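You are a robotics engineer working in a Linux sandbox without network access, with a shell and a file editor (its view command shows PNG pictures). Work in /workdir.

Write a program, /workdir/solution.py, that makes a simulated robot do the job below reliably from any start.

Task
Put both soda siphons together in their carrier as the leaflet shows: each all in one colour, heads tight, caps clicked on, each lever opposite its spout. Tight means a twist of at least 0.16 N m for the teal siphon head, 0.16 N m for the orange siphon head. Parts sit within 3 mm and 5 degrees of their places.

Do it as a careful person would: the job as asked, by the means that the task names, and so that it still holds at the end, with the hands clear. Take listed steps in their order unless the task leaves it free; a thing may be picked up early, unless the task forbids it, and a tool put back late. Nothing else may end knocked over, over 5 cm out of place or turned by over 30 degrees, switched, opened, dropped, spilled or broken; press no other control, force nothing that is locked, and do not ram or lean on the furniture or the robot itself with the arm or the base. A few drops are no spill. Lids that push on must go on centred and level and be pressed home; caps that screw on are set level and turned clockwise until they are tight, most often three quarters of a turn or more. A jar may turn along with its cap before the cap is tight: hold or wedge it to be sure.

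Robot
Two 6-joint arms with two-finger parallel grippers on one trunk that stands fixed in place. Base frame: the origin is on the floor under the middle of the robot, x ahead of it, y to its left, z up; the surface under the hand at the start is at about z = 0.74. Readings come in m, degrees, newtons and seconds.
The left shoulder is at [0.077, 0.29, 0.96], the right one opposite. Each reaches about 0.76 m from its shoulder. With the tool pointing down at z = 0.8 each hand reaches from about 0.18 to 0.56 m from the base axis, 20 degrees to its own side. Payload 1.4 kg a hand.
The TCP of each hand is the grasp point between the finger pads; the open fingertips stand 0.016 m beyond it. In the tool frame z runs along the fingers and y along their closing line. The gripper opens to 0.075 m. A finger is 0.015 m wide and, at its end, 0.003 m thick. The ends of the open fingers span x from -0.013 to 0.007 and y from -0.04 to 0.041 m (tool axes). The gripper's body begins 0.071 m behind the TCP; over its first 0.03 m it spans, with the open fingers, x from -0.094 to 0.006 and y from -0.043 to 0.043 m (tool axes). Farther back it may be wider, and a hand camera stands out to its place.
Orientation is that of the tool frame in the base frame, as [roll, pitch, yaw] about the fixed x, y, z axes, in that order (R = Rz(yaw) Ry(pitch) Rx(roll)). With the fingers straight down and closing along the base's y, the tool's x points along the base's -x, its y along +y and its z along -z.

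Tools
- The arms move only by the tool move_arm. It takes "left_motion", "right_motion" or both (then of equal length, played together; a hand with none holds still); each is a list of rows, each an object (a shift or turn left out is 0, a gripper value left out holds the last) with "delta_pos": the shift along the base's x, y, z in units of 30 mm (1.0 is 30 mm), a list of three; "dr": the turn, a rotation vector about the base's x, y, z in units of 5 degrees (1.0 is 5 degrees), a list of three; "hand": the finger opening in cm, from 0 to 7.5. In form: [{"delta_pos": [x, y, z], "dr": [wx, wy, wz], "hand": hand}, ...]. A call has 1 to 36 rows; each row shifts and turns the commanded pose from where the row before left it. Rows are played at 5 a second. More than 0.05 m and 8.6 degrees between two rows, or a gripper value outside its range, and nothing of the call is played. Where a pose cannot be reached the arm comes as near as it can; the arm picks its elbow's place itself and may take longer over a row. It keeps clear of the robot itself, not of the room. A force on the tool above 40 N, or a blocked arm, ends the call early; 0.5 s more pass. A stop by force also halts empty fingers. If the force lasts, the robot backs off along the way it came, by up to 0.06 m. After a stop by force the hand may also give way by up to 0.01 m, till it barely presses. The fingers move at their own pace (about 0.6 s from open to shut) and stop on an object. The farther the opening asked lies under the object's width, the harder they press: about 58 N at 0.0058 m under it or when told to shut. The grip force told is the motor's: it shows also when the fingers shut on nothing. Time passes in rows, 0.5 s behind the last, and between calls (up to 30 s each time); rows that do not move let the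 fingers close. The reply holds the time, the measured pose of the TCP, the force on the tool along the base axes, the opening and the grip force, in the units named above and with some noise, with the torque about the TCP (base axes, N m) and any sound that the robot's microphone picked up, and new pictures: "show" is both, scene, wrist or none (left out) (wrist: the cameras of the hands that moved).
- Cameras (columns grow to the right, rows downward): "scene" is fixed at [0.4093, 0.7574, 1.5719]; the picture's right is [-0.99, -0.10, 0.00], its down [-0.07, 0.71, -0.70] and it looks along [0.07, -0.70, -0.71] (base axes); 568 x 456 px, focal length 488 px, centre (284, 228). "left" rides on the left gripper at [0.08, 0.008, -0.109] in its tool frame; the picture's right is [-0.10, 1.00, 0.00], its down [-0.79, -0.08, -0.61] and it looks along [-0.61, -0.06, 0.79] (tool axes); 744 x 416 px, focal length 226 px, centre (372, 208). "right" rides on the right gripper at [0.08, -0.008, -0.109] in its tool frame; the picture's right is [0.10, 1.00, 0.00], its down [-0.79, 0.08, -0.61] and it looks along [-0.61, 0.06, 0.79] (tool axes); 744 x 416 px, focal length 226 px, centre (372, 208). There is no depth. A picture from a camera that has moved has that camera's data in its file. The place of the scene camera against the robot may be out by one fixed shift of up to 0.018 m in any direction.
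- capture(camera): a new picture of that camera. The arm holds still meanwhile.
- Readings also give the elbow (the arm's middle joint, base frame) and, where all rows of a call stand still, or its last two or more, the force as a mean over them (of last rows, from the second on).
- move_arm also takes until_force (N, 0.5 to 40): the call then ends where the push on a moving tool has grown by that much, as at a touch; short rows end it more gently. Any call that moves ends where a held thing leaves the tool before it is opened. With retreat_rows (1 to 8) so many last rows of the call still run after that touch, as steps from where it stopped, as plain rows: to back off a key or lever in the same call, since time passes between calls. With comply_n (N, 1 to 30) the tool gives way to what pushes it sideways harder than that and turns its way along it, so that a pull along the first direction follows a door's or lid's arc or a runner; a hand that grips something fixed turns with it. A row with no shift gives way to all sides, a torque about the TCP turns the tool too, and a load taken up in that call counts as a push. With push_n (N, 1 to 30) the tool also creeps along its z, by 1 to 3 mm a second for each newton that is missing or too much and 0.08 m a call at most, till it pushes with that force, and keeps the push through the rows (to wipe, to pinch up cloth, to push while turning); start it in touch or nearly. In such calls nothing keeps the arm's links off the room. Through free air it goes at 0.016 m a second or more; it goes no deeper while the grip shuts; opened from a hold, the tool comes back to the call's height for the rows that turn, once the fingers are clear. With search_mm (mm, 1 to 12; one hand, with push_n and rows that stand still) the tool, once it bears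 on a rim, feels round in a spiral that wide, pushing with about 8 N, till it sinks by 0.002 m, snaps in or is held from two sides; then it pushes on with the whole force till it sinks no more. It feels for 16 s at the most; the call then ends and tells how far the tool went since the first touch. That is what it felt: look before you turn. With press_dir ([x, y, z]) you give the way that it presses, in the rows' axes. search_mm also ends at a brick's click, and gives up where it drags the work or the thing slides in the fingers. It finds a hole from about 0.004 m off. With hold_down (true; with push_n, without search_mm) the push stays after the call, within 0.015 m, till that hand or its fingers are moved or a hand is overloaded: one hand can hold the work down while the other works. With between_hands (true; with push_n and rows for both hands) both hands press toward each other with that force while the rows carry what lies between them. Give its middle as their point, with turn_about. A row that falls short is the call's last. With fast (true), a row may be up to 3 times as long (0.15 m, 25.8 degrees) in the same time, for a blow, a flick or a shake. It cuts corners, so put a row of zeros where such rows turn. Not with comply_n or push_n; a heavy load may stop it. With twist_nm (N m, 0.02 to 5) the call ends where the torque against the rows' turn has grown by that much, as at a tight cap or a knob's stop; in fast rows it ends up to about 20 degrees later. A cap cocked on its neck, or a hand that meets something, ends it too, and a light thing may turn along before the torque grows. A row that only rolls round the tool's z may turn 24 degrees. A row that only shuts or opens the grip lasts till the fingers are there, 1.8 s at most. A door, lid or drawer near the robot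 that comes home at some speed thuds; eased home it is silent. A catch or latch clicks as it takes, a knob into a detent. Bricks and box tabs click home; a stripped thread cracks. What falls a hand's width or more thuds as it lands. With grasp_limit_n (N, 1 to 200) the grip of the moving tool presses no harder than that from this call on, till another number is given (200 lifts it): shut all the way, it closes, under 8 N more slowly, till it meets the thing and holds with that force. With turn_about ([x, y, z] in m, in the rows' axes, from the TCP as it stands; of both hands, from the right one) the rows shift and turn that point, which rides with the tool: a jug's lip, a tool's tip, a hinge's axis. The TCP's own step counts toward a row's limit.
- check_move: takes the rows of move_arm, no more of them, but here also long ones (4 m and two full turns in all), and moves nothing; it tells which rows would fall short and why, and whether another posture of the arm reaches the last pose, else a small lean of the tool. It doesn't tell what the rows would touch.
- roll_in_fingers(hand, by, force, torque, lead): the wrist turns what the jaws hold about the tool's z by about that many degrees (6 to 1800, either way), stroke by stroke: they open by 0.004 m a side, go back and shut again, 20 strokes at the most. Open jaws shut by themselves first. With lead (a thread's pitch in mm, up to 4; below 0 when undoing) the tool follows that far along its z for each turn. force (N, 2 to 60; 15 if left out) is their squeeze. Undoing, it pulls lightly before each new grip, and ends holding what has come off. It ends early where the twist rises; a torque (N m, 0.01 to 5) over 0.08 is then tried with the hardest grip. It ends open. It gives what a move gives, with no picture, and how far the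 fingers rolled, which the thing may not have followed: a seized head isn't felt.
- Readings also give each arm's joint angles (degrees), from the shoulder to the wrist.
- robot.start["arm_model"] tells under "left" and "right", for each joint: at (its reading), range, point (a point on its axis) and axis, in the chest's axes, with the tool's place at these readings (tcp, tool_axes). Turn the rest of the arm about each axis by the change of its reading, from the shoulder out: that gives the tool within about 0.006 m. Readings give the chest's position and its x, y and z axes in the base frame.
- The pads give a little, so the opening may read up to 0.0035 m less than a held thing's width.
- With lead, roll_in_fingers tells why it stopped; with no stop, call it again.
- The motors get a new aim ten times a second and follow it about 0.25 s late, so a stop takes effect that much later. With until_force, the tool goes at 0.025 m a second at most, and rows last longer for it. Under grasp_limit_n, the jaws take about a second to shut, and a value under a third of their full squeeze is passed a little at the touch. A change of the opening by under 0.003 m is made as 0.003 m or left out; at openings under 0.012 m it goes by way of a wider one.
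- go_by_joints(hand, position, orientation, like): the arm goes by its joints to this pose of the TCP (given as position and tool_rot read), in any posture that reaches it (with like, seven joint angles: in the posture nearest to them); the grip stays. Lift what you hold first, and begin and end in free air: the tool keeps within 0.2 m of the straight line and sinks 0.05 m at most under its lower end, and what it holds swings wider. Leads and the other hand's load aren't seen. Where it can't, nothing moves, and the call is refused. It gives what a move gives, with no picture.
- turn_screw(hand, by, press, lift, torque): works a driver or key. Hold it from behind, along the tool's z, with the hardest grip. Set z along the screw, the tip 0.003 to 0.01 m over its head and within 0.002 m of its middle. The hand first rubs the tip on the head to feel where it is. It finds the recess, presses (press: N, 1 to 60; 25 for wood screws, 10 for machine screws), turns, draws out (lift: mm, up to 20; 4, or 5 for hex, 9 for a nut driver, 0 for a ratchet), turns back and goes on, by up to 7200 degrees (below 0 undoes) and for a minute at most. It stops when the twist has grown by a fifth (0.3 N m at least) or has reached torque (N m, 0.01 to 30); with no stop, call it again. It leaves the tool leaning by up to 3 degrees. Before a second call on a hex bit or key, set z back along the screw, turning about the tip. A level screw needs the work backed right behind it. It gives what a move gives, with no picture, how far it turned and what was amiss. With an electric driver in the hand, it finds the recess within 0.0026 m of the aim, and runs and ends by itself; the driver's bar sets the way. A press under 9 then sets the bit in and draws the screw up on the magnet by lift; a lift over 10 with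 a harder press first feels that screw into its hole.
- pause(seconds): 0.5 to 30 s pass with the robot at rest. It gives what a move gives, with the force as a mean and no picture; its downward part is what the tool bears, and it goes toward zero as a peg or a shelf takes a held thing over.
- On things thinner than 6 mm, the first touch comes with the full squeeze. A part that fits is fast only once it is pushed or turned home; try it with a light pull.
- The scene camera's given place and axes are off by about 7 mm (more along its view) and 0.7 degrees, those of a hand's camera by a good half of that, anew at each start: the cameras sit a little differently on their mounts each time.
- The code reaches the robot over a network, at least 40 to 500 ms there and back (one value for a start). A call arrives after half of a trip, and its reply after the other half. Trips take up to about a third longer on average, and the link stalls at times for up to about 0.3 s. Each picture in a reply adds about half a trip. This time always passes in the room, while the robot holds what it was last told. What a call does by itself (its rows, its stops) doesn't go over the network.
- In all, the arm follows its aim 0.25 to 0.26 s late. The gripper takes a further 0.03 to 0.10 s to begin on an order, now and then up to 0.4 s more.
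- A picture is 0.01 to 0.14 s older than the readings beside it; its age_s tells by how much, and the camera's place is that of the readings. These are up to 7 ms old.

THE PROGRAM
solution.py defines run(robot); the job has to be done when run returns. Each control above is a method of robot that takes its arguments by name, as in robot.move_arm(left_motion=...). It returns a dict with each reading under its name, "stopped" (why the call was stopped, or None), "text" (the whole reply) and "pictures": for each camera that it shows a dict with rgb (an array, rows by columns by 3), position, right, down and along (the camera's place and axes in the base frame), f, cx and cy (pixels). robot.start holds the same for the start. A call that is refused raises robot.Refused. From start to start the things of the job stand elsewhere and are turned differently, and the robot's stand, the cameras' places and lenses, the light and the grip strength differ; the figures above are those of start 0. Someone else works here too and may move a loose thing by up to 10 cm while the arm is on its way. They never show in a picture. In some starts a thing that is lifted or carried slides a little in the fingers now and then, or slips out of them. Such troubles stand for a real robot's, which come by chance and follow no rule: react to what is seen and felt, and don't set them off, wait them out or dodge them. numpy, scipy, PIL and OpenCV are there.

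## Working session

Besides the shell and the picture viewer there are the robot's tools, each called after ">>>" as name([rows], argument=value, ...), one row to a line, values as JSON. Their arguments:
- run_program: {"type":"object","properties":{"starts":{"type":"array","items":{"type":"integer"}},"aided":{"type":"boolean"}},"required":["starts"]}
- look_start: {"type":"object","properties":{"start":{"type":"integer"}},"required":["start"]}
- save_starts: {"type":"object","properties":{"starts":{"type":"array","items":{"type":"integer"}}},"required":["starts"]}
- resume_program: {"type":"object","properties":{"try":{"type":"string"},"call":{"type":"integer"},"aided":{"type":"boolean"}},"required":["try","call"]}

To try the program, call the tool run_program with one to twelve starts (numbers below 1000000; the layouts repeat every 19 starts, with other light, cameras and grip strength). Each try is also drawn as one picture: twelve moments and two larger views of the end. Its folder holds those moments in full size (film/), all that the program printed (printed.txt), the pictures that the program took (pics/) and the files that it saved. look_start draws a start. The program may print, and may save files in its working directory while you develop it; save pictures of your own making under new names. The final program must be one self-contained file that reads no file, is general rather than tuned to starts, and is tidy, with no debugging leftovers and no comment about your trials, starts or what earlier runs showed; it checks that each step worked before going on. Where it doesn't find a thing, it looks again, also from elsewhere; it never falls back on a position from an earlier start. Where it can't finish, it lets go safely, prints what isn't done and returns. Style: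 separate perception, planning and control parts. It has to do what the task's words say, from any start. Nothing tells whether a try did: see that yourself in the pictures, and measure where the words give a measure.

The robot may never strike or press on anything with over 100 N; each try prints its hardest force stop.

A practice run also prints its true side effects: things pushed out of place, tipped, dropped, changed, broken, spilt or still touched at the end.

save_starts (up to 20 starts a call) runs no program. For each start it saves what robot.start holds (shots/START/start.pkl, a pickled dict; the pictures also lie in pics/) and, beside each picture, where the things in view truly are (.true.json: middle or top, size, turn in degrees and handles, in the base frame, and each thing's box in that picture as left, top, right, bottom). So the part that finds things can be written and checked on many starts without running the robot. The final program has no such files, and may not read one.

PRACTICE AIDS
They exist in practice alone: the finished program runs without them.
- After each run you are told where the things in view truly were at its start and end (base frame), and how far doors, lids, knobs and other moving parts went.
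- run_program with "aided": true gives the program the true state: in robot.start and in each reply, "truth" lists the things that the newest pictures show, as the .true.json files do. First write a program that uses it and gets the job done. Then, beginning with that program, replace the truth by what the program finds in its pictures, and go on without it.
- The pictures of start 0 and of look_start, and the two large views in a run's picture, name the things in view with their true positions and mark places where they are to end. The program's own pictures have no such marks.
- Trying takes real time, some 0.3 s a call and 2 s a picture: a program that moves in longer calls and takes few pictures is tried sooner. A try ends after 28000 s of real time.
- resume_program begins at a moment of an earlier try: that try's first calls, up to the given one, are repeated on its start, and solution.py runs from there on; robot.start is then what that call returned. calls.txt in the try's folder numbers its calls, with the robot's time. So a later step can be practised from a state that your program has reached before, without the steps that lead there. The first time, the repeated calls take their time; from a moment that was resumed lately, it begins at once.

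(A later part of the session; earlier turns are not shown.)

```bash
cd /workdir && cat src/world.py
```

```text
# ======================================================================================
# Perception: the joint estimate
# ======================================================================================

class Belief:
    """Small corrections x to all frames and to the arms' readings, with their joint covariance P."""

    def __init__(self):
        self.x, self.P = np.zeros(0), np.zeros((0, 0))

    def add(self, spreads, means=0.0):
        slot = slice(len(self.x), len(self.x) + len(spreads))
        self.x, self.P = np.append(self.x, np.zeros(len(spreads)) + means), np.pad(self.P, (0, len(spreads)))
        self.P[slot, slot] = np.diag(np.square(spreads))
        return slot

    def weigh(self, prior, J, info, pull):
        """One Gauss-Newton step from `prior` with evidence on J x. Returns the covariance that would follow."""
        PJ = self.P @ J.T
        gain = np.linalg.solve((np.eye(len(J)) + info @ J @ PJ).T, PJ.T).T
        self.x = prior + gain @ (pull + info @ J @ (self.x - prior))
        P = self.P - gain @ info @ PJ.T
        return (P + P.T) / 2

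    def observe(self, J, miss, spread):
        info = np.diag(1 / np.square(spread))
        self.P = self.weigh(self.x, J, info, info @ miss)

    def rewrite(self, slot, rows):
        """The corrections in a slot become the given mix of all the old ones."""
        self.P[slot] = rows @ self.P
        self.P[:, slot] = self.P @ rows.T


def six(shifts, turns):
    return np.r_[np.broadcast_to(shifts, 3), np.broadcast_to(turns, 3)]


class Frame:
    """A pose that is known only roughly, and rides on a parent frame or on the base."""

    def __init__(self, belief, local=np.eye(4), spread=np.zeros(6), parent=None):
        self.belief, self.local, self.parent = belief, local, parent
        self.slot = belief.add(spread)

    @property
    def T(self):
        own = self.local @ displacement(self.belief.x[self.slot])
        return own if self.parent is None else self.parent.T @ own

    def jacobian(self):
        """The frame's twist in the base frame for each unit of the belief's corrections."""
        J = np.zeros((6, len(self.belief.x))) if self.parent is None else self.parent.jacobian()
        J[:, self.slot] += adjoint(self.T)
        return J

    def against(self, other, point):
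        """The same for a point of this frame, less that of another frame."""
        return adjoint(pose(-point)) @ (self.jacobian() - (0 if other is None else other.jacobian()))

    def doubt(self, other, point):
        """The spread of the frame's pose against another frame, along the base's axes."""
        J = self.against(other, point)
        return np.sqrt(abs(((J @ self.belief.P) * J).sum(1)))

    def put(self, T, parent=None):
        """Gives the frame a new mean pose and parent; what is known of its error stays."""
        self.parent, self.local = parent, T if parent is None else inverse(parent.T) @ T
        self.belief.x[self.slot] = 0

    def take_over(self, frame, parent=None):
        """Takes a frame's present pose and error, and from now on rides on `parent`."""
        J = frame.against(parent, np.zeros(3))
        self.put(frame.T, parent)
        self.belief.rewrite(self.slot, adjoint(inverse(self.T)) @ J)

    def rides_on(self, other):
        return self.parent is not None and (self.parent is other or self.parent.rides_on(other))


class Thing(Frame):
    """A part or fixture. Its play is how it can shift and turn unseen: along the base's axes, or a holding tool's."""
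    SLIDES, LOOSE = six((MM, MM, 0), (0, 0, 1.5 * DEG)), six(MM, 2 * DEG)
    IN_GRIP = six((MM, 0.15 * MM, MM), (0.5 * DEG, 2 * DEG, 0.5 * DEG))

    def __init__(self, belief, kind, colour):
        super().__init__(belief)
        self.kind, self.colour, self.shape = kind, colour, part_shape(kind, colour)
        self.name, self.play = f'{colour} {kind}', self.SLIDES
        self.found = False  # its pose is known
        self.missed = False  # the last good look didn't show it there
        self.upset = False  # it may rest in an unusual way

    @property
    def middle(self):
        return carry(self.T, self.shape.middle)

    def attach(self, parent, play):
        """From now on the thing rides on another frame, or on the base."""
        self.take_over(self, parent)
        self.play = play

    def reset(self, T, spread, play, parent=None, camera=None):
        """Starts afresh with the thing at T. If a camera saw it there on the table, it shares that camera's error."""
        self.put(T, parent)
        J = np.zeros((6, len(self.belief.x)))
        if camera is not None:
            ray, seen = T[:3, 3] - camera.T[:3, 3], camera.against(None, T[:3, 3])
            J[:3], J[5] = seen[:3] - np.outer(ray / min(ray[2], -0.3 * norm(ray)), seen[2]), seen[5]
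            J[2] = 0
        self.belief.rewrite(self.slot, adjoint(pose(R=T[:3, :3].T)) @ J)
        self.loosen(spread)
        self.found, self.missed, self.play = True, False, play

    def loosen(self, spread, pivot=None):
        """Adds to the error, along the axes of the pose `pivot` and about its origin."""
        A = adjoint(inverse(self.T) @ (pose(self.middle) if pivot is None else pivot))
        A[5] *= self.kind not in ROUND
        self.belief.P[self.slot, self.slot] += (A * np.square(spread)) @ A.T

    def shake(self, amount=1.0):
        """Allows for so much of its play."""
        self.loosen(amount * self.play, self.parent.T if isinstance(self.parent, Hand) else None)

    def supports(self):
        """The things under this one, from the top down."""
        return [self.parent, *self.parent.supports()] if isinstance(self.parent, Thing) else []

    def expect(self, T, spread, frame=None):
        """Takes as evidence that the thing lies at T, a pose that rides on `frame`."""
        self.belief.observe(self.against(frame, T[:3, 3]), mismatch(self.T, T), spread)


class Hand(Frame):
    """Where a tool truly is: the readings, with offsets, give and backlash in the joints, and some wobble."""
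    WOBBLE, BACKLASH = six(0.5 * MM, 0.1 * DEG), 0.15 * DEG
    # For each joint: a fixed offset, give under the arm's weight, slack taken up by weight, and by the last move.
    TYPICAL = np.array([[0, 0, 0, 0, 0, 0], [0, .05, .1, .2, .3, 0], [0, 0, 0, 0, .08, .16], [-.14, -.06, -.02, -.02, -.06, -.06]]) * DEG
    SPREADS = np.array([[1, 1, 1.5, 2.5, 2.5, 2.5], [0, .03, .08, .2, .3, 0], [0, 0, 0, .1, .05, .05], [.05] * 6]) * DEG
    JOINT_SIGNS = {'left': (-1, 1, 1, 1, 1, 1), 'right': (1, 1, 1, 1, -1, -1)}

    def __init__(self, belief, side, reply):
        self.side, self.name = side, f'{side} hand'
        self.foot = Frame(belief, pose(FEET[side]), six(8 * MM, DEG))
        self.errors = belief.add(self.SPREADS.ravel(), self.TYPICAL.ravel())
        self.belief, self.parent, self.slot = belief, self.foot, belief.add(self.WOBBLE)
        self.gap, self.last_way = reply[f'{side}_finger_gap'], np.zeros(6)
        self.take(self.joints_in(reply))
        read = pose(FEET[side]) @ forward(self.reading)
        self.camera = Frame(belief, inverse(read) @ camera_pose(reply['pictures'][side]), six((3 * MM, 3 * MM, 5 * MM), 0.4 * DEG), self)
        self.fingers = [Finger(self, sign) for sign in FINGERS]
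        belief.observe(self.against(None, read[:3, 3])[:3], np.zeros(3), np.full(3, 8 * MM))

    def joints_in(self, reply):
        """The joint readings, refined by the reading of the tool's pose."""
        q = (np.delete(reply[f'{self.side}_joint angles'], 2) - (0, 0, 0, 0, 90, 0)) * self.JOINT_SIGNS[self.side] * DEG
        R = Rotation.from_euler('xyz', reply[f'{self.side}_tool_rot'], degrees=True).as_matrix()
        T, frames = pose(np.subtract(reply[f'{self.side}_position'], FEET[self.side]), R), joint_frames(q)
        weights = six(DEG / MM, 1)
        J = joint_twists(frames, T[:3, 3]) * weights[:, None]
        return q + np.linalg.solve(J.T @ J + np.eye(6), J.T @ (weights * mismatch(frames[6], T)))

    def causes_at(self, q):
        torques = weight_torques(q)
        return np.array([np.ones(6), torques, np.tanh(torques / 0.05), self.last_way])

    def take(self, reading):
        self.reading, self.causes = reading, self.causes_at(reading)

    def offsets(self, causes):
        return (causes * self.belief.x[self.errors].reshape(4, 6)).sum(0)

    def follow(self, reply, path=None):
        """Takes in new readings, after a move along `path` or after holding still."""
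        self.gap, reading = reply[f'{self.side}_finger_gap'], self.joints_in(reply)
        travel = abs(reading - self.reading).max()
        if path is None and travel < 0.15 * DEG:
            return
        q = self.reading
        for later in [] if path is None else path:
            later = np.where(abs(later - reading) > DEG, later, q)
            self.last_way, q = np.clip(self.last_way + (later - q) / self.BACKLASH, -1, 1), later
        self.last_way = np.clip(self.last_way + (reading - q) / self.BACKLASH, -1, 1)
        self.take(reading)
        self.forget_wobble(0.96 * math.exp(-travel / (8 * DEG)))

    def forget_wobble(self, kept, size=1.0):
        self.belief.x[self.slot] *= kept
        self.belief.rewrite(self.slot, kept * np.eye(len(self.belief.x))[self.slot])
        self.belief.P[self.slot, self.slot] += (1 - kept ** 2) * np.diag((size * self.WOBBLE) ** 2)

    @property
    def joints(self):
        return self.reading + self.offsets(self.causes)

    @property
    def local(self):
        return forward(self.joints)

    def frames(self, readings):
        """The true frames of the joints and the tool at other readings."""
        return self.foot.T @ joint_frames(readings + self.offsets(self.causes))

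    def readings_for(self, tools):
        """The readings at which the tool truly is at these poses, or NaN."""
        return joints_for(inverse(self.foot.T) @ tools @ displacement(-self.belief.x[self.slot])) - self.offsets(self.causes)

    def jacobian(self):
        J = super().jacobian()
        J[:, self.errors] += np.tile(joint_twists(self.frames(self.reading), np.zeros(3)), 4) * self.causes.ravel()
        return J

    def bodies(self, reading=None):
        """The arm's own (shape, pose, margin), as it may hide things or be in the way."""
        frames = self.frames(self.reading if reading is None else reading)
        T = frames[6] @ displacement(self.belief.x[self.slot])
        return ([(shape, T @ shift(y=sign * self.gap / 2), 1.5 * MM) for sign, shape in FINGERS.items()]
                + [(PALM, T, 3 * MM), (CAMERA_BODY, T, 3 * MM)] + [(shape, frames[joint], 8 * MM) for joint, shape in LINKS])


class Finger:
    """An empty finger, whose outline tells how the camera sits on the hand."""

    def __init__(self, hand, sign):
        self.hand, self.sign, self.shape, self.jacobian = hand, sign, FINGERS[sign], hand.jacobian

    @property
    def T(self):
        return self.hand.T @ shift(y=self.sign * self.hand.gap / 2)


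class Sighting:
    """What one view tells of one thing."""
    POINT_NOISE, EDGE_BIAS, SHAPE_ERROR = 0.3, 0.2, six(0.12 * MM, 0.15 * DEG)

    def __init__(self, view, thing):
        self.view, self.thing = view, thing
        self.outline = outline = Outline(view, thing.shape, thing.T)
        if isinstance(thing, Finger) and len(outline):
            backdrop = sample(view.light, outline.across(np.array([10.0])))[:, 0]
            outline.keep(outline.rim & (outline.local[:, 2] > -0.044) & (backdrop > 110))

    def seek(self, P, narrowing):
        """Looks for the outline as far off as it may be. Returns the widest reach, in pixels."""
        outline, T = self.outline, self.thing.T
        outline.pixels = self.view.project(carry(T, outline.local))[0]
        self.J = self.thing.jacobian() - self.view.camera.jacobian()
        slopes = outline.slopes(self.view, T)[1]
        spreads = np.sqrt(abs(((slopes @ (self.J @ P @ self.J.T)) * slopes).sum(1)))
        self.reach = np.clip(np.minimum(3 * spreads + 1, 18) * narrowing, 1.8, None)
        self.offsets, self.clear = outline.seek_edge(self.view, self.reach)
        wide = (self.reach > 5) & ~np.isin(outline.colours, GREYS)
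        if wide.any():
            offsets, clear = outline.seek_colour(self.view, self.reach)
            self.offsets[wide], self.clear[wide] = offsets[wide], clear[wide]
        return self.reach.max()

    def evidence(self, sharpness):
        """Information on the thing's twist against the camera, and the pull on it, less what may be bias."""
        T = self.thing.T
        moved, slopes = self.outline.slopes(self.view, T)
        self.misses = self.offsets - moved
        weights = self.clear / (1 + (self.misses * sharpness / self.reach) ** 2) ** 2
        weights *= min(1, self.outline.spacing / 4) / (self.POINT_NOISE * np.maximum(1, self.reach / 3)) ** 2
        A = np.column_stack([slopes, self.outline.rim])
        bias = np.diag([0] * 6 + [self.EDGE_BIAS])
        bias[:6, :6] = adjoint(pose(carry(T, self.outline.local.mean(0)))) * self.SHAPE_ERROR
        info, pull = A.T @ (A * weights[:, None]), A.T @ (weights * self.misses)
        lessen = np.linalg.inv(np.eye(7) + info @ bias @ bias.T)
        return (lessen @ info)[:6, :6], (lessen @ pull)[:6]

    def judge(self):
        """How long the visible rim is, and how much of it has the right colour inside and an edge on it."""
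        outline = self.outline
        main = outline.rim & (outline.colours != 'steel')
        self.length = main.sum() * outline.spacing
        inside = outline.within(self.view, np.array([-3.5, -1.5, 0.5])).max(1) > 0.4
        self.coloured = inside[main].mean() if main.any() else 0
        depths = self.view.project(carry(self.thing.T, outline.local))[1]
        self.edged = ((self.clear > 0.1) & (abs(self.misses) < 0.6 + 0.3 * MM * self.view.f / depths))[main].mean() if main.any() else 0
        self.telling = self.length > 45
        self.agrees = self.coloured > 0.55 and self.edged > 0.3


class World:
    """All that is believed about the things and the hands, and the latest views of them."""
    MEMORY = 12

    def __init__(self, reply):
        self.belief = belief = Belief()
        self.hands = {side: Hand(belief, side, reply) for side in FEET}
        self.cameras = {side: hand.camera for side, hand in self.hands.items()}
        self.cameras['scene'] = Frame(belief, camera_pose(reply['pictures']['scene']), six(14 * MM, 0.6 * DEG))
        self.balances = {name: grey_balance(reply['pictures'][name]) for name in self.cameras}
        self.views, self.spare_frames = [], [Frame(belief) for _ in range(self.MEMORY)]
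        self.leaflet, self.carrier, self.stand = (Thing(belief, *pair) for pair in
                                                  (('leaflet', 'paper'), ('carrier', 'wood'), ('stand', 'brown')))
        self.bottles, self.heads, self.caps = ([Thing(belief, kind, colour) for colour in ('teal', 'orange')]
                                               for kind in ('bottle', 'head', 'cap'))
        self.seals, self.pins, self.tubes = ([Thing(belief, *pair) for _ in range(2)] for pair in
                                             (('seal', 'red'), ('pin', 'brass'), ('tube', 'white')))
        self.things = [self.leaflet, self.carrier, *self.bottles, self.stand, *self.tubes, *self.heads, *self.caps,
                       *self.seals, *self.pins]

    def known(self):
        return [thing for thing in self.things if thing.found]

    def other(self, hand):
        return next(other for other in self.hands.values() if other is not hand)

    def load_of(self, hand):
        return next((thing for thing in self.known() if thing.parent is hand), None)

    def view_of(self, name, picture):
        return View(name, picture, self.cameras[name], self.balances[name])

    def robot_bodies(self, view):
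        if view.robot_cover is not None:
            return view.robot_bodies
        return [body for side, hand in self.hands.items() for body in hand.bodies()
                if side != view.name or body[0] in (PALM, *FINGERS.values())]

    def remember(self, view):
        """Notes with a view where the camera and the robot were, so that it can be searched later."""
        frame = self.spare_frames.pop() if self.spare_frames else self.views.pop(0).camera
        frame.take_over(view.camera)
        view.camera, view.T, view.robot_bodies = frame, frame.T, self.robot_bodies(view)
        view.robot_cover = np.zeros(view.size[::-1], np.uint8)
        for shape, T, _ in view.robot_bodies:
            view.paint(view.robot_cover, shape.solids, T)
        self.views.append(view)

    def sightings(self, view, things):
        sightings = [Sighting(view, thing) for thing in things]
        bodies = [(thing.shape, thing.T, MM) for thing in self.known()] + self.robot_bodies(view)
        if any(isinstance(thing, Finger) for thing in things):
            bodies = [(shape, T, 0) for shape, T, _ in bodies]
        drop_hidden(view, [sighting.outline for sighting in sightings], bodies)
        return [sighting for sighting in sightings if len(sighting.outline) > 5]

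    def fit(self, view, things, prior=None):
        """Moves the belief till the outlines of the things lie on the picture's edges."""
        belief = self.belief
        prior = belief.x.copy() if prior is None else prior
        narrowing, reach, sightings = 1.0, math.inf, []
        while reach > 1.8:
            view.T = view.camera.T
            if reach > 4:
                sightings = self.sightings(view, things)
            if not sightings:
                return {}
            reach = max(sighting.seek(belief.P, narrowing) for sighting in sightings)
            narrowing *= 0.55
            J = np.vstack([sighting.J for sighting in sightings])
            for sharpness in (1.5, 2.5, 3):
                infos, pulls = zip(*(sighting.evidence(sharpness) for sighting in sightings))
                P = belief.weigh(prior, J, block_diag(*infos), np.concatenate(pulls))
                view.T = view.camera.T
        belief.P = P
        for sighting in sightings:
            sighting.judge()
        return {sighting.thing: sighting for sighting in sightings}

    def aim(self, view, things):
        """Fits a camera whose direction is still rough: first tries turns of it for the best overlap of colours."""
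        prior = self.belief.x.copy()
        steps = np.arange(-10, 10.1, 1.25) * DEG
        turns = np.array(list(itertools.product(steps, steps, steps[::4] * 0.8)))
        scores = np.zeros(len(turns))
        view.T = view.camera.T
        for thing in things:
            points = carry(thing.T, thing.shape.skin[::len(thing.shape.skin) // 60])
            seen = carry(pose(R=Rotation.from_rotvec(-turns).as_matrix()) @ inverse(view.T), points)
            pixels = view.centre + view.f * seen[..., :2] / np.maximum(seen[..., 2:], 1e-3)
            blurred = cv2.GaussianBlur(view.masks[thing.colour], (0, 0), 2)
            scores += (sample(blurred, pixels) / 255 * view.shows(pixels, seen[..., 2])).sum(1) * (thing.colour not in GREYS)
        best = turns[np.argmax(scores - 0.03 * (norm(turns, axis=1) / DEG) ** 2)]
        info = np.eye(3) / (0.3 * DEG) ** 2
        self.belief.weigh(prior, view.camera.jacobian()[3:], info, info @ view.T[:3, :3] @ best)
        return self.fit(view, things, prior)

    def track(self, view):
        """Fits a view. A thing that fits badly may have shifted; one that isn't there is left out and marked as missed."""
        belief = self.belief
        things = [thing for thing in self.known() if thing is not self.leaflet]
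        fit = self.aim if view.camera.doubt(self.cameras['scene'], view.T[:3, 3])[3:].max() > DEG else self.fit
        x, P = belief.x.copy(), belief.P.copy()

        def attempt(shifted, absent):
            belief.x, belief.P = x.copy(), P.copy()
            for thing in shifted:
                thing.shake(5)
            return fit(view, [thing for thing in things if thing not in absent])

        first = attempt([], [])
        doubtful = [thing for thing, sighting in first.items() if sighting.telling and sighting.edged < 0.65]
        second = attempt(doubtful, []) if doubtful else {}
        shifted = [thing for thing in doubtful if thing in second and second[thing].edged > max(first[thing].edged + 0.2, 0.55)]
        best = {thing: second[thing] if thing in shifted else first[thing] for thing in first}
        absent = [thing for thing, sighting in best.items() if not sighting.agrees]
        for thing, sighting in best.items():
            if sighting.telling:
                thing.missed = not sighting.agrees if thing.parent is None else sighting.coloured < 0.45
        return attempt(shifted, absent) if doubtful or absent else first
```

```bash
cd /workdir && cat src/find.py src/plan.py
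```

```text
# ======================================================================================
# Perception: finding things
# ======================================================================================

TABLE_X, TABLE_Y = (0.19, 0.95), (-0.76, 0.68)


class Finder:
    """Looks for things on the table in some views, wherever nothing else is known to be."""

    def __init__(self, world, views):
        self.world, self.views = world, views
        for view in views:
            view.T = view.camera.T

    def uncovered(self, view, thing):
        """255 where the picture shows neither the robot nor another known thing."""
        cover = view.robot_cover.copy()
        for other in self.world.known():
            if other not in (thing, self.world.leaflet) and not other.rides_on(thing):
                view.paint(cover, other.shape.solids, other.T)
            elif other.rides_on(thing):
                cover[view.masks[other.colour] > 127] |= np.uint8(255 * (other.colour not in GREYS))
        return 255 - cv2.dilate(cover, np.ones((3, 3), np.uint8))

    @staticmethod
    def match(view, free, thing, T, slack):
        """Slides the silhouette up to `slack` pixels over its colour: the best score, the share in view, the slide."""
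        pixels, depths = view.project(carry(T, thing.shape.skin[::7]))
        if not view.shows(pixels, depths).any() or depths.min() < 0.03:
            return 0.0, 0.0, np.zeros(2)
        extent = np.ptp(pixels, axis=0)
        scale = min(3.0, 44 / extent.max())
        corner, size = pixels.min(0) - 6 / scale, (extent * scale).astype(int) + 13
        inside = np.zeros(size[::-1], np.uint8)
        view.paint(inside, [s for s in thing.shape.solids if s.colour == thing.colour], T, corner, scale, 1)
        ring = cv2.dilate(inside, np.ones((7, 7), np.uint8)) - inside
        pad = int(slack * scale) + 1
        warp = np.column_stack([np.eye(2) * scale, (0.5 - corner) * scale - 0.5 + pad])
        mask, free = (cv2.warpAffine(image, warp, tuple(size + 2 * pad)) / np.float32(255) for image in (view.masks[thing.colour], free))
        seen = cv2.matchTemplate(free, inside.astype(np.float32), cv2.TM_CCORR)
        scores = cv2.matchTemplate(mask * free, (2.0 * inside - 0.8 * ring).astype(np.float32), cv2.TM_CCORR) - seen
        best, area = np.unravel_index(scores.argmax(), scores.shape), max(1, inside.sum())
        weight = min(1.0, math.sqrt(area) / scale / 20)
        return weight * scores[best] / area, weight * seen[best] / area, (np.array(best[::-1]) - pad) / scale

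    def possible(self, view, point):
        leaflet = self.world.leaflet
        back = inverse(leaflet.T)
        return (TABLE_X[0] < point[0] < TABLE_X[1] and TABLE_Y[0] < point[1] < TABLE_Y[1]
                and not (leaflet.found and leaflet.shape.hides(carry(back, [point]), carry(back, view.T[:3, 3]))[0]))

    def guesses(self, view, free, thing, near):
        """For each patch of the thing's colour and each way to rest, the poses that fit the patch best."""
        patches = cv2.morphologyEx((view.masks[thing.colour] & free > 127).astype(np.uint8), cv2.MORPH_CLOSE, np.ones((3, 3), np.uint8))
        _, _, stats, middles = cv2.connectedComponentsWithStats(patches)
        for (_, _, width, height, area), pixel in zip(stats[1:], middles[1:]):
            for lean, spins in RESTS[thing.kind][:None if thing.upset else 1]:
                rest = resting(thing.shape, lean, spins[0] if spins else 0)
                spot = view.at_height(pixel, carry(rest, thing.shape.middle)[2])
                span = np.ptp(thing.shape.solids[0].skin, axis=0).mean() * view.f / view.project(spot)[1]
                if area < max(8, 0.1 * span ** 2) or not self.possible(view, spot) or near and norm(spot[:2] - near[0][:2]) > near[1]:
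                    continue
                trials = []
                for yaw in range(0, 360, 15) if spins else range(0, 180, 6) if thing.kind in ('carrier', 'stand') else [0]:
                    T = shift(*spot[:2]) @ turn('z', yaw * DEG) @ rest
                    score, _, slide = self.match(view, free, thing, T, max(width, height, span) / 2)
                    trials.append((score, pose(view.at_height(pixel + slide, spot[2]) - spot) @ T))
                trials.sort(key=lambda trial: -trial[0])
                yield from (T for score, T in trials[:4] if score > 0.03)

    def agreement(self, frees, thing, T):
        """How well all the views bear out a pose, from -1 to 1."""
        results = [self.match(view, free, thing, T, 1.5 + 2 * MM * view.f / norm(T[:3, 3] - view.T[:3, 3]))
                   for view, free in zip(self.views, frees)]
        return sum(result[0] for result in results) / (0.3 + sum(result[1] for result in results))

    def best_pose(self, thing, near=None):
        """The best supported pose on the table, its agreement and the view that gave it; `near` is a point and a radius."""
        frees = [self.uncovered(view, thing) for view in self.views]
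        guesses = [(T, view) for view, free in zip(self.views, frees) for T in self.guesses(view, free, thing, near)]
        return max(((T, self.agreement(frees, thing, T), view) for T, view in guesses), key=lambda guess: guess[1], default=(None, -1, None))

    def spin_scores(self, thing, T, spins):
        """How well each of these turns about its own axis puts the spout or lever on edges in the pictures."""
        metal, body = Shape(thing.shape.solids[1:]), Shape(thing.shape.solids[:1])
        others = [(other.shape, other.T, 0) for other in self.world.known() if other is not thing]
        scores = np.zeros(len(spins))
        for view in self.views:
            outlines = [Outline(view, metal, T @ turn('z', spin), 50) for spin in spins]
            drop_hidden(view, outlines, [(body, T, 0), *others, *view.robot_bodies])
            for k, outline in enumerate(outlines):
                outline.keep(outline.rim)
                if len(outline):
                    sharp = outline.contrast(view, np.arange(-4, 4.1, 0.5))[:, 5:-5].max(1)
                    grey = outline.material(view, np.array([-2.0]))[:, 0]
                    scores[k] += outline.spacing * (np.minimum(sharp / 12, 1) * (0.3 + 0.7 * grey) - 0.5).sum()
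        return scores

    def with_spin(self, thing, T):
        """Completes a pose that was found by colour alone; of two ways round, a fixture keeps the nearer."""
        if thing.kind in ('carrier', 'stand'):
            return T @ turn('z', math.pi * (T[:3, 0] @ thing.T[:3, 0] < 0))
        if thing.kind in ROUND:
            return T
        spins = np.arange(0, 360, 8) * DEG
        if abs(T[2, 2]) < 0.5:
            lean = angle_between(T[:3, 2], UP) / DEG
            spins = np.array(min(RESTS[thing.kind], key=lambda rest: abs(rest[0] - lean))[1]) * DEG
            T = T @ turn('z', math.pi - heading(T[2, :2] * [1, -1]))
        return T @ turn('z', spins[self.spin_scores(thing, T, spins).argmax()])

    def leaflet_pose(self):
        """The pose at which the leaflet's rim has light paper inside and something darker outside."""
        width, height, lean = LEAFLET
        t = np.linspace(0.03, 0.97, 10)[:, None]
        corners = np.array([(0, -width / 2, 0), (0, -width / 2, height), (0, width / 2, height), (0, width / 2, 0)]) * MM
        sides = list(zip(corners, np.roll(corners, -1, 0)))
        rim = np.vstack([a + t * (b - a) for a, b in sides])
        outward = np.repeat([unit(np.cross(b - a, (-1, 0, 0))) for a, b in sides], len(t), 0)
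        best, spans = np.array([0.75, 0, 0]), np.array([0.2, 0.5, 40 * DEG])
        for step in (0.02, 0.008, 0.003):
            trials = best + np.array(list(itertools.product(*(np.arange(-s, s + 1e-6, d) for s, d in zip(spans, np.array([1, 1, 4]) * step)))))
            poses = shift(trials[:, 0], trials[:, 1], TABLE) @ turn('z', trials[:, 2]) @ turn('y', lean * DEG)
            scores = np.zeros(len(trials))
            for view in self.views:
                light = cv2.GaussianBlur(view.light, (0, 0), 1.5)
                (inner, depths), (outer, _) = (view.project(carry(poses, rim + sign * step * outward)) for sign in (-0.7, 0.7))
                clear = view.shows(inner, depths) & view.shows(outer, depths) & (sample(view.robot_cover, outer) == 0)
                inner, outer = sample(light, inner), sample(light, outer)
                scores += (clear * (inner > 110) * (np.clip((inner - outer) / 35, -1, 1) - 0.3)).sum(1) - 0.3 * (clear * (inner <= 110)).sum(1)
            best, spans = trials[scores.argmax()], np.array([2, 2, 8]) * step
        return shift(best[0], best[1], TABLE) @ turn('z', best[2])
# ======================================================================================
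# Planning: free space
# ======================================================================================

PARKED = np.array([0, -20, 105, 55, 0, 0]) * DEG
PARKED_YAW = {'left': 25 * DEG, 'right': -25 * DEG}


def balls(points, radius):
    return np.column_stack([points, np.full(len(points), radius)])


# The arm as balls (middle, radius); parts far from the fingertips are given some room to spare.
LINK_BALLS = [(joint, balls(np.linspace(a, b, 2 + int(norm(np.subtract(b, a)) / 35)) * MM, (radius + 8) * MM))
              for joint, a, b, radius in RODS]
BODY_BALLS = balls(thin_out(np.vstack([PALM.skin, CAMERA_BODY.skin]), 0.018), 9 * MM)
FINGER_SKIN = FINGERS[1].skin
FINGER_BALLS = np.vstack([balls(thin_out(FINGER_SKIN[FINGER_SKIN[:, 2] > -0.015], 0.004), 0),
                          balls(thin_out(FINGER_SKIN[FINGER_SKIN[:, 2] <= -0.015], 0.012), 3 * MM)])


def hand_balls(gap):
    finger = FINGER_BALLS + (0, gap / 2, 0, 0)
    return np.vstack([BODY_BALLS, finger, finger * (1, -1, 1, 1)])


def room_distance(points):
    """The distance to the table, the wall and the robot's own stand."""
    x, y, z = np.moveaxis(points, -1, 0)
    stand = np.max([x - 0.17, abs(y) - 0.45, z - 0.885], 0)
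    return np.min([z - TABLE, y - TABLE_Y[0] + 0.02, stand, np.hypot(x + 0.07, y) - 0.06], 0)


def obstacles_for(world, hand, but=()):
    """The things that a hand doesn't carry, as (shape, pose, margin)."""
    return [(thing.shape, thing.T, 0.01 if thing is world.leaflet else 0) for thing in world.known()
            if thing not in but and not thing.rides_on(hand)]


def clearance(hand, readings, gap, obstacles, load=None):
    """How far the arm and its load keep from everything at each of these readings, up to 4 cm."""
    on_tool = hand_balls(gap)
    if load is not None:
        on_tool = np.vstack([on_tool, balls(carry(inverse(hand.T) @ load.T, thin_out(load.shape.skin, 0.008)), 0)])
    frames, groups = hand.frames(readings), [*LINK_BALLS, (6, on_tool)]
    points = np.concatenate([carry(frames[:, joint], own[:, :3]) for joint, own in groups], 1)
    radii = np.broadcast_to(np.concatenate([own[:, 3] for _, own in groups]), points.shape[:2])
    gaps = np.minimum(room_distance(points) - radii, 0.04)
    for shape, T, margin in obstacles:
        offsets = points - carry(T, shape.middle)
        near = np.einsum('...i,...i', offsets, offsets) < (shape.radius + margin + radii + gaps) ** 2
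        if near.any():
            gaps[near] = np.minimum(gaps[near], shape.distance(carry(inverse(T), points[near])) - radii[near] - margin)
    return gaps.min(1)


def strain(readings):
    """How awkward postures are; infinite out of reach."""
    room = np.nan_to_num(np.minimum(readings - JOINT_LOW, JOINT_HIGH - readings), nan=0.0)
    cost = (np.maximum(1 - room / (25 * DEG), 0) ** 2).sum(-1) * 2 + (readings[..., 4] / (80 * DEG)) ** 2
    return np.where(room.min(-1) > 3 * DEG, cost, np.inf)


def span(a, b):
    """About how far the hand travels between two postures."""
    return norm((b - a) * (0.55, 0.55, 0.45, 0.27, 0.22, 0.12), axis=-1)


def find_route(world, hand, goal, gap):
    """Postures that lead from the present one to the goal by free straight lines, or None."""
    obstacles, load = obstacles_for(world, hand) + world.other(hand).bodies(), world.load_of(hand)
    ends = np.array([hand.reading, goal])
    at_ends = clearance(hand, ends, gap, obstacles, load)

    def free(a, b):
        path = np.linspace(a, b, 2 + int(span(a, b) / 0.012))
        need = np.minimum((at_ends[:, None] - 2 * MM + 0.2 * span(ends[:, None], path)).min(0), 0.025)
        return (clearance(hand, path, gap, obstacles, load) >= need).all()

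    tools = hand.frames(ends)[:, 6]
    inward = unit((hand.foot.T[:3, 3] - tools[:, :3, 3]) * (1, 1, 0))
    nodes = np.vstack([ends, *(hand.readings_for(pose(back * inward + up * UP) @ tools)
                               for up in (0.04, 0.1, 0.18) for back in (0, 0.08, 0.18)),
                       *(ends - (0, lift * DEG, 0, 0, 0, 0) for lift in (12, 30))])
    for extra in (0, 60):
        wild = np.random.default_rng(0).normal((ends.mean(0) + PARKED) / 2, 25 * DEG, (extra, 6))
        nodes = np.vstack([nodes, wild])
        nodes = np.vstack([ends, nodes[2:][np.isfinite(strain(nodes[2:]))]])
        lengths, checked = span(nodes[:, None], nodes) + 0.05, set()
        while True:
            distances, before = dijkstra(lengths, indices=1, return_predecessors=True)
            if np.isinf(distances[0]):
                break
            chain = [0]
            while chain[-1] != 1:
                chain.append(before[chain[-1]])
            blocked = next((pair for pair in zip(chain, chain[1:])
                            if pair not in checked and (checked.add(pair) or not free(*nodes[list(pair)]))), None)
            if blocked is None:
                return nodes[chain[1:]]
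            lengths[blocked] = lengths[blocked[::-1]] = np.inf
    return None


def find_viewpoint(world, hand, points, across=None, also_clear=(), through=(), nearest=0.19, least_drop=0.0, chance=None):
    """A posture from which the hand's camera has the points in plain sight, best square to the direction `across`.

    With `chance`, a random generator, it isn't always the same one.
    """
    target, mount = points.mean(0), inverse(hand.T) @ hand.camera.T
    bearing, drop, distance, aside = np.array(list(itertools.product(
        np.arange(-120, 121, 12) * DEG, np.array([15, 27, 40, 55, 70]) * DEG, nearest * np.array([1, 1.25, 1.6, 2.1]),
        np.array([-30, 0, 30]) * DEG))).T
    sights = np.column_stack([np.cos(bearing) * np.cos(drop), np.sin(bearing) * np.cos(drop), -np.sin(drop)])
    tools = tool_pose(target - distance[:, None] * sights, bearing + aside, 75 * DEG - drop) @ pose(-mount[:3, 3])
    readings = hand.readings_for(tools)
    costs = strain(readings) / 2 + 2 * distance / nearest + span(hand.reading, readings) + abs(aside) / 2 + drop
    costs += 12 * np.maximum(least_drop - drop, 0) + (0 if chance is None else chance.normal(0, 0.7, len(costs)))
    if across is not None:
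        costs += 6 * (sights @ across) ** 2
    bodies, opaque = (obstacles_for(world, hand, but) + world.other(hand).bodies() for but in ((), through))
    for k in np.argsort(costs)[:min(300, np.isfinite(costs).sum())]:
        eye = (tools[k] @ mount)[:3, 3]
        hidden = np.any([shape.hides(carry(inverse(T), points), carry(inverse(T), eye), margin) for shape, T, margin in opaque], 0)
        if hidden.mean() < 0.3 and clearance(hand, readings[[k]], hand.gap, bodies + list(also_clear))[0] > 0.02:
            return readings[k]
    return None


# ======================================================================================
# Planning: grasps, and places to take hold anew
# ======================================================================================

# Bands to grip, the better one first: the heights that the fingers keep between, the width, and
# the z on the pads at which the part's axis passes (all in mm).
BANDS = {'bottle': [(118, 137, 31.6, 3)], 'seal': [(6, 15, 27, 10)], 'tube': [(128, 142, 18, 9), (95, 126, 8, 12)],
         'head': [(38, 47, 33.2, 9), (6, 29, 41.4, 6)], 'pin': [(21, 32, 15.6, 10)], 'cap': [(4, 22, 33.6, 6)]}
SPINS, LEANS = np.arange(0, 360, 15) * DEG, np.arange(-180, 180, 7.5) * DEG
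OPENING = 0.016


@functools.cache
def grasps_of(kind):
    """The ways to hold a kind of part: the tool's poses in the part's frame, the widths and what each costs."""
    shape, grasps = part_shape(kind, ''), []
    tip = np.array([(FINGER_NEAR, 0, 16), (-4.4, 0, 16), (-9.7, 0, 12), (-16, 0, 3)]) * MM
    for (rank, band), lean in itertools.product(enumerate(BANDS[kind]), LEANS):
        low, high, width, depth = np.multiply(band, MM)
        G = tool_pose((0, 0, 0), 0, lean) @ shift(MM, 0, -depth)
        heights = carry(G, tip)[:, 2]
        G = shift(z=low - heights.min() if abs(lean) < 91 * DEG else high - heights.max()) @ G
        axis = np.outer(np.arange(low, high, MM / 2), UP)
        touch = (FINGERS[1].distance(carry(inverse(G), axis) + (0, MM, 0)) < 0).sum() * MM / 2
        spun = turn('z', SPINS[:1 if kind in ROUND else None]) @ G
        hand = np.vstack([hand_balls(width + 0.004), hand_balls(width + OPENING)[len(BODY_BALLS):]])
        gaps = (shape.distance(carry(spun, hand[:, :3])) - hand[:, 3]).min(1)
        metal = np.min([solid.distance(carry(spun, hand[:, :3])).min(1) for solid in shape.solids[1:]] + [np.ones(len(spun))], 0)
        if touch > 3.5 * MM:
            costs = 0.5 * rank + 3 * MM / touch + np.maximum(1 - metal / 0.008, 0) ** 2
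            grasps += [(T, width, cost) for T, gap, cost in zip(spun, gaps, costs) if gap > 1.2 * MM]
    return [np.array(column) for column in zip(*grasps)]


def free_spots(world, part):
    """Places on the table, within easy reach, with room for a part and a hand around it."""
    spots = np.array(list(itertools.product(np.arange(0.3, 0.53, 0.025), np.arange(-0.5, 0.51, 0.025), [TABLE + 0.01])))
    room = np.min([thing.shape.distance(carry(inverse(thing.T), spots)) for thing in world.known() if thing is not part], 0)
    chosen = []
    for k in np.argsort(-np.minimum(room, 0.12) + 0.01 * abs(spots[:, 1])):
        if room[k] > part.shape.radius / 2 + 0.035 and all(norm(spots[k] - other) > 0.07 for other in chosen):
            chosen.append(spots[k])
    return chosen[:12]


def table_poses(world, part):
    """For each free spot and way to rest there, the poses of the part that look alike."""
    rests = []
    for lean, spins in RESTS[part.kind]:
        if lean == 0 or lean < 180 and (part.kind in ('head', 'tube') or part.upset and part.T[2, 2] < 0.5):
            yaws = SPINS[:1] if lean == 0 and part.kind in ROUND else SPINS[::2]
            rests += [turn('z', yaw) @ resting(part.shape, lean, spin) for spin in spins or [0] for yaw in yaws]
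    return [shift(*spot[:2]) @ rest @ alike(part) for spot in free_spots(world, part) for rest in rests]


def alike(part):
    return turn('z', SPINS[:None if part.kind in ROUND else 1])


class Leg:
    """One hand at one place of a part: the part's pose, the tool's pose on it, and the width there."""

    def __init__(self, hand, place, grasp, width, rise, at_goal):
        self.hand, self.place, self.grasp, self.width, self.rise, self.at_goal = hand, place, grasp, width, rise, at_goal

    @property
    def tool(self):
        return self.place @ self.grasp


class Transfer:
    """The ways to bring a part from where it is (station 0) to its goal (station 1), perhaps by stations on the table."""
    REGRASP = 4.0

    def __init__(self, world, part, goals, rises, tables=(), also_clear=()):
        self.world, self.part, self.hands, self.also_clear = world, part, list(world.hands.values()), list(also_clear)
        self.grasps, self.widths, grasp_costs = grasps_of(part.kind)
        self.held = None
        if part.parent in self.hands:
            self.grasps = np.concatenate([self.grasps, [inverse(part.T) @ part.parent.T]])
            self.widths, grasp_costs = np.append(self.widths, part.parent.gap), np.append(grasp_costs, 0)
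            self.held = 2 * (len(self.grasps) - 1) + self.hands.index(part.parent)
        stations = [(part.T @ alike(part))[:None if self.held is None else 0], goals, *tables]
        self.places, self.stations = np.concatenate(stations), np.repeat(range(len(stations)), [len(own) for own in stations])
        self.rises = np.append(rises, np.full(len(tables), 0.045))[self.stations]

        ups = self.places[:, 2, :3]
        slant, pitch = ups @ self.grasps[:, :3, 1].T, ups @ self.grasps[:, :3, 2].T
        camera_low = self.places[:, 2, 3:] + ups @ carry(self.grasps, (0.1, 0, -0.097)).T
        place, grasp = np.nonzero((abs(slant) < np.where(abs(ups[:, 2:]) < 0.5, 0.75, 0.2)) & (pitch < 0.1) & (camera_low > TABLE + 0.005))
        costs = grasp_costs[grasp] / 2 + 5 * slant[place, grasp] ** 2 + 0.4 * (1 + pitch[place, grasp])
        batches = np.array_split(np.arange(len(place)), 1 + len(place) // 20000)
        costs = np.column_stack([costs + np.concatenate([self.strains(hand, place[batch], grasp[batch]) for batch in batches])
                                 for hand in self.hands])
        edge, side = np.nonzero(np.isfinite(costs))
        self.place, self.hold, self.cost = place[edge], 2 * grasp[edge] + side, costs[edge, side]
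        self.station, self.checked = self.stations[self.place], np.zeros(len(edge), bool)

    def strains(self, hand, place, grasp):
        tools = self.places[place] @ self.grasps[grasp]
        costs = strain(hand.readings_for(tools))
        near = np.isfinite(costs)
        costs[near] += strain(hand.readings_for(shift(z=self.rises[place[near]]) @ tools[near]))
        return costs / 2

    def leg(self, edge):
        place, (grasp, side) = self.place[edge], divmod(self.hold[edge], 2)
        return Leg(self.hands[side], self.places[place], self.grasps[grasp], self.widths[grasp], self.rises[place], self.station[edge] == 1)

    def check(self, edge):
        """Adds to an edge's cost for how near the hand comes to things on its way down and up."""
        leg = self.leg(edge)
        readings = leg.hand.readings_for(shift(z=np.linspace(0.004, leg.rise, 4)) @ leg.tool)
        obstacles = obstacles_for(self.world, leg.hand, [self.part]) + self.also_clear
        room = min(clearance(leg.hand, readings, leg.width + OPENING, obstacles + [(self.part.shape, leg.place, -0.003)]))
        self.cost[edge] += 3 * max(1 - room / 0.008, 0) ** 2 if room > 0.002 else np.inf
        self.checked[edge] = True

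    def easiest_take(self):
        """What it costs at least to get hold of the part where it is."""
        edges = np.nonzero(self.station == 0)[0]
        while np.isfinite(self.cost[edges]).any():
            edge = edges[self.cost[edges].argmin()]
            if self.checked[edge]:
                return self.cost[edge]
            self.check(edge)
        return math.inf

    def best_leg(self):
        """What to do next on the cheapest way: where to take the part, or where to put it if it is held."""
        while True:
            left = np.full(self.stations.max() + 2, np.inf)
            left[1] = 0
            for _ in range(4):
                putting, onward = self.cost + left[self.station], np.full(2 * len(self.grasps), np.inf)
                np.minimum.at(onward, self.hold, putting)
                taking = np.where(self.hold == self.held, np.inf, self.cost + onward[self.hold] + self.REGRASP)
                np.minimum.at(left, self.station, taking)
            chain, options = [], np.nonzero(self.station == 0 if self.held is None else self.hold == self.held)[0]
            holding = self.held is not None
            while not (chain and self.station[chain[-1]] == 1):
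                totals = (self.cost + left[self.station] if holding else taking)[options]
                if not np.isfinite(totals).any() or len(chain) > 10:
                    return None
                chain.append(options[totals.argmin()])
                if not self.checked[chain[-1]]:
                    ranked = options[np.argsort(totals)[:np.isfinite(totals).sum()]]
                    for edge in ranked[~self.checked[ranked]][:6]:
                        self.check(edge)
                    break
                options = np.nonzero(self.station == self.station[chain[-1]] if holding else self.hold == self.hold[chain[-1]])[0]
                holding = not holding
            else:
                self.chain, self.total = chain, sum(self.cost[chain])
                return self.leg(chain[0])


def next_leg(world, part, goals, rises):
    """The next leg of a part's way; straight to the goal unless that is too awkward."""
    direct = Transfer(world, part, goals, rises)
    if direct.held is None and direct.easiest_take() == math.inf:
        return None
    leg = direct.best_leg()
    if leg is not None and direct.total < Transfer.REGRASP + 2:
        return leg
    return Transfer(world, part, goals, rises, table_poses(world, part)).best_leg()


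def hemmed_in(world, part, bodies):
    """Whether a part would be much harder to take with these bodies in place."""
    now, later = (Transfer(world, part, np.zeros((0, 4, 4)), (0.04, 0), also_clear=extra).easiest_take() for extra in ((), bodies))
    return later > now + 2


# ======================================================================================
# Planning: turning a head on its bottle
# ======================================================================================

class Sweep:
    """A hand that grips a head from the side, just above its spout, and swings about its axis between two bearings."""
    LEAN, LOWEST, OPEN = 75 * DEG, 0.041, 0.047

    def __init__(self, head, hand, first=0.0, last=0.0):
        self.head, self.hand, self.first, self.last = head, hand, first, last

    def tool(self, bearing, lift=0.0):
        grasp = tool_pose((0, 0, 0), 0, self.LEAN) @ shift(MM, 0, -0.009)
        height = self.LOWEST + lift - carry(grasp, (FINGER_NEAR * MM, 0, 0.016))[2]
        return pose(self.head.T[:3, 3]) @ turn('z', bearing) @ shift(z=height) @ grasp

    def bearing(self):
        return heading(self.hand.T[:2, 2])


def find_sweep(world, head):
    """The widest easy swing that either hand can make about a head, or None."""
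    bearings, options = np.arange(110, -111, -5) * DEG, []
    for hand in world.hands.values():
        sweep = Sweep(head, hand)
        readings = hand.readings_for(sweep.tool(bearings, -0.004))
        costs = np.maximum(strain(readings), strain(hand.readings_for(sweep.tool(bearings, 0.035))))
        reached = np.isfinite(costs)
        if reached.any():
            room = clearance(hand, readings[reached], Sweep.OPEN, obstacles_for(world, hand, [head]))
            costs[reached] += np.where(room > 0.012, 0, np.inf)
        for first, steps in itertools.product(range(len(bearings)), range(6, 25)):
            if first + steps < len(bearings):
                worst = costs[first:first + steps + 1].max()
                options.append((steps / 24 - 0.2 * worst - 1.5 * max(worst - 0.8, 0), hand, bearings[first], bearings[first + steps]))
    worth, *sweep = max(options, key=lambda option: option[0])
    return Sweep(head, *sweep) if np.isfinite(worth) else None
```

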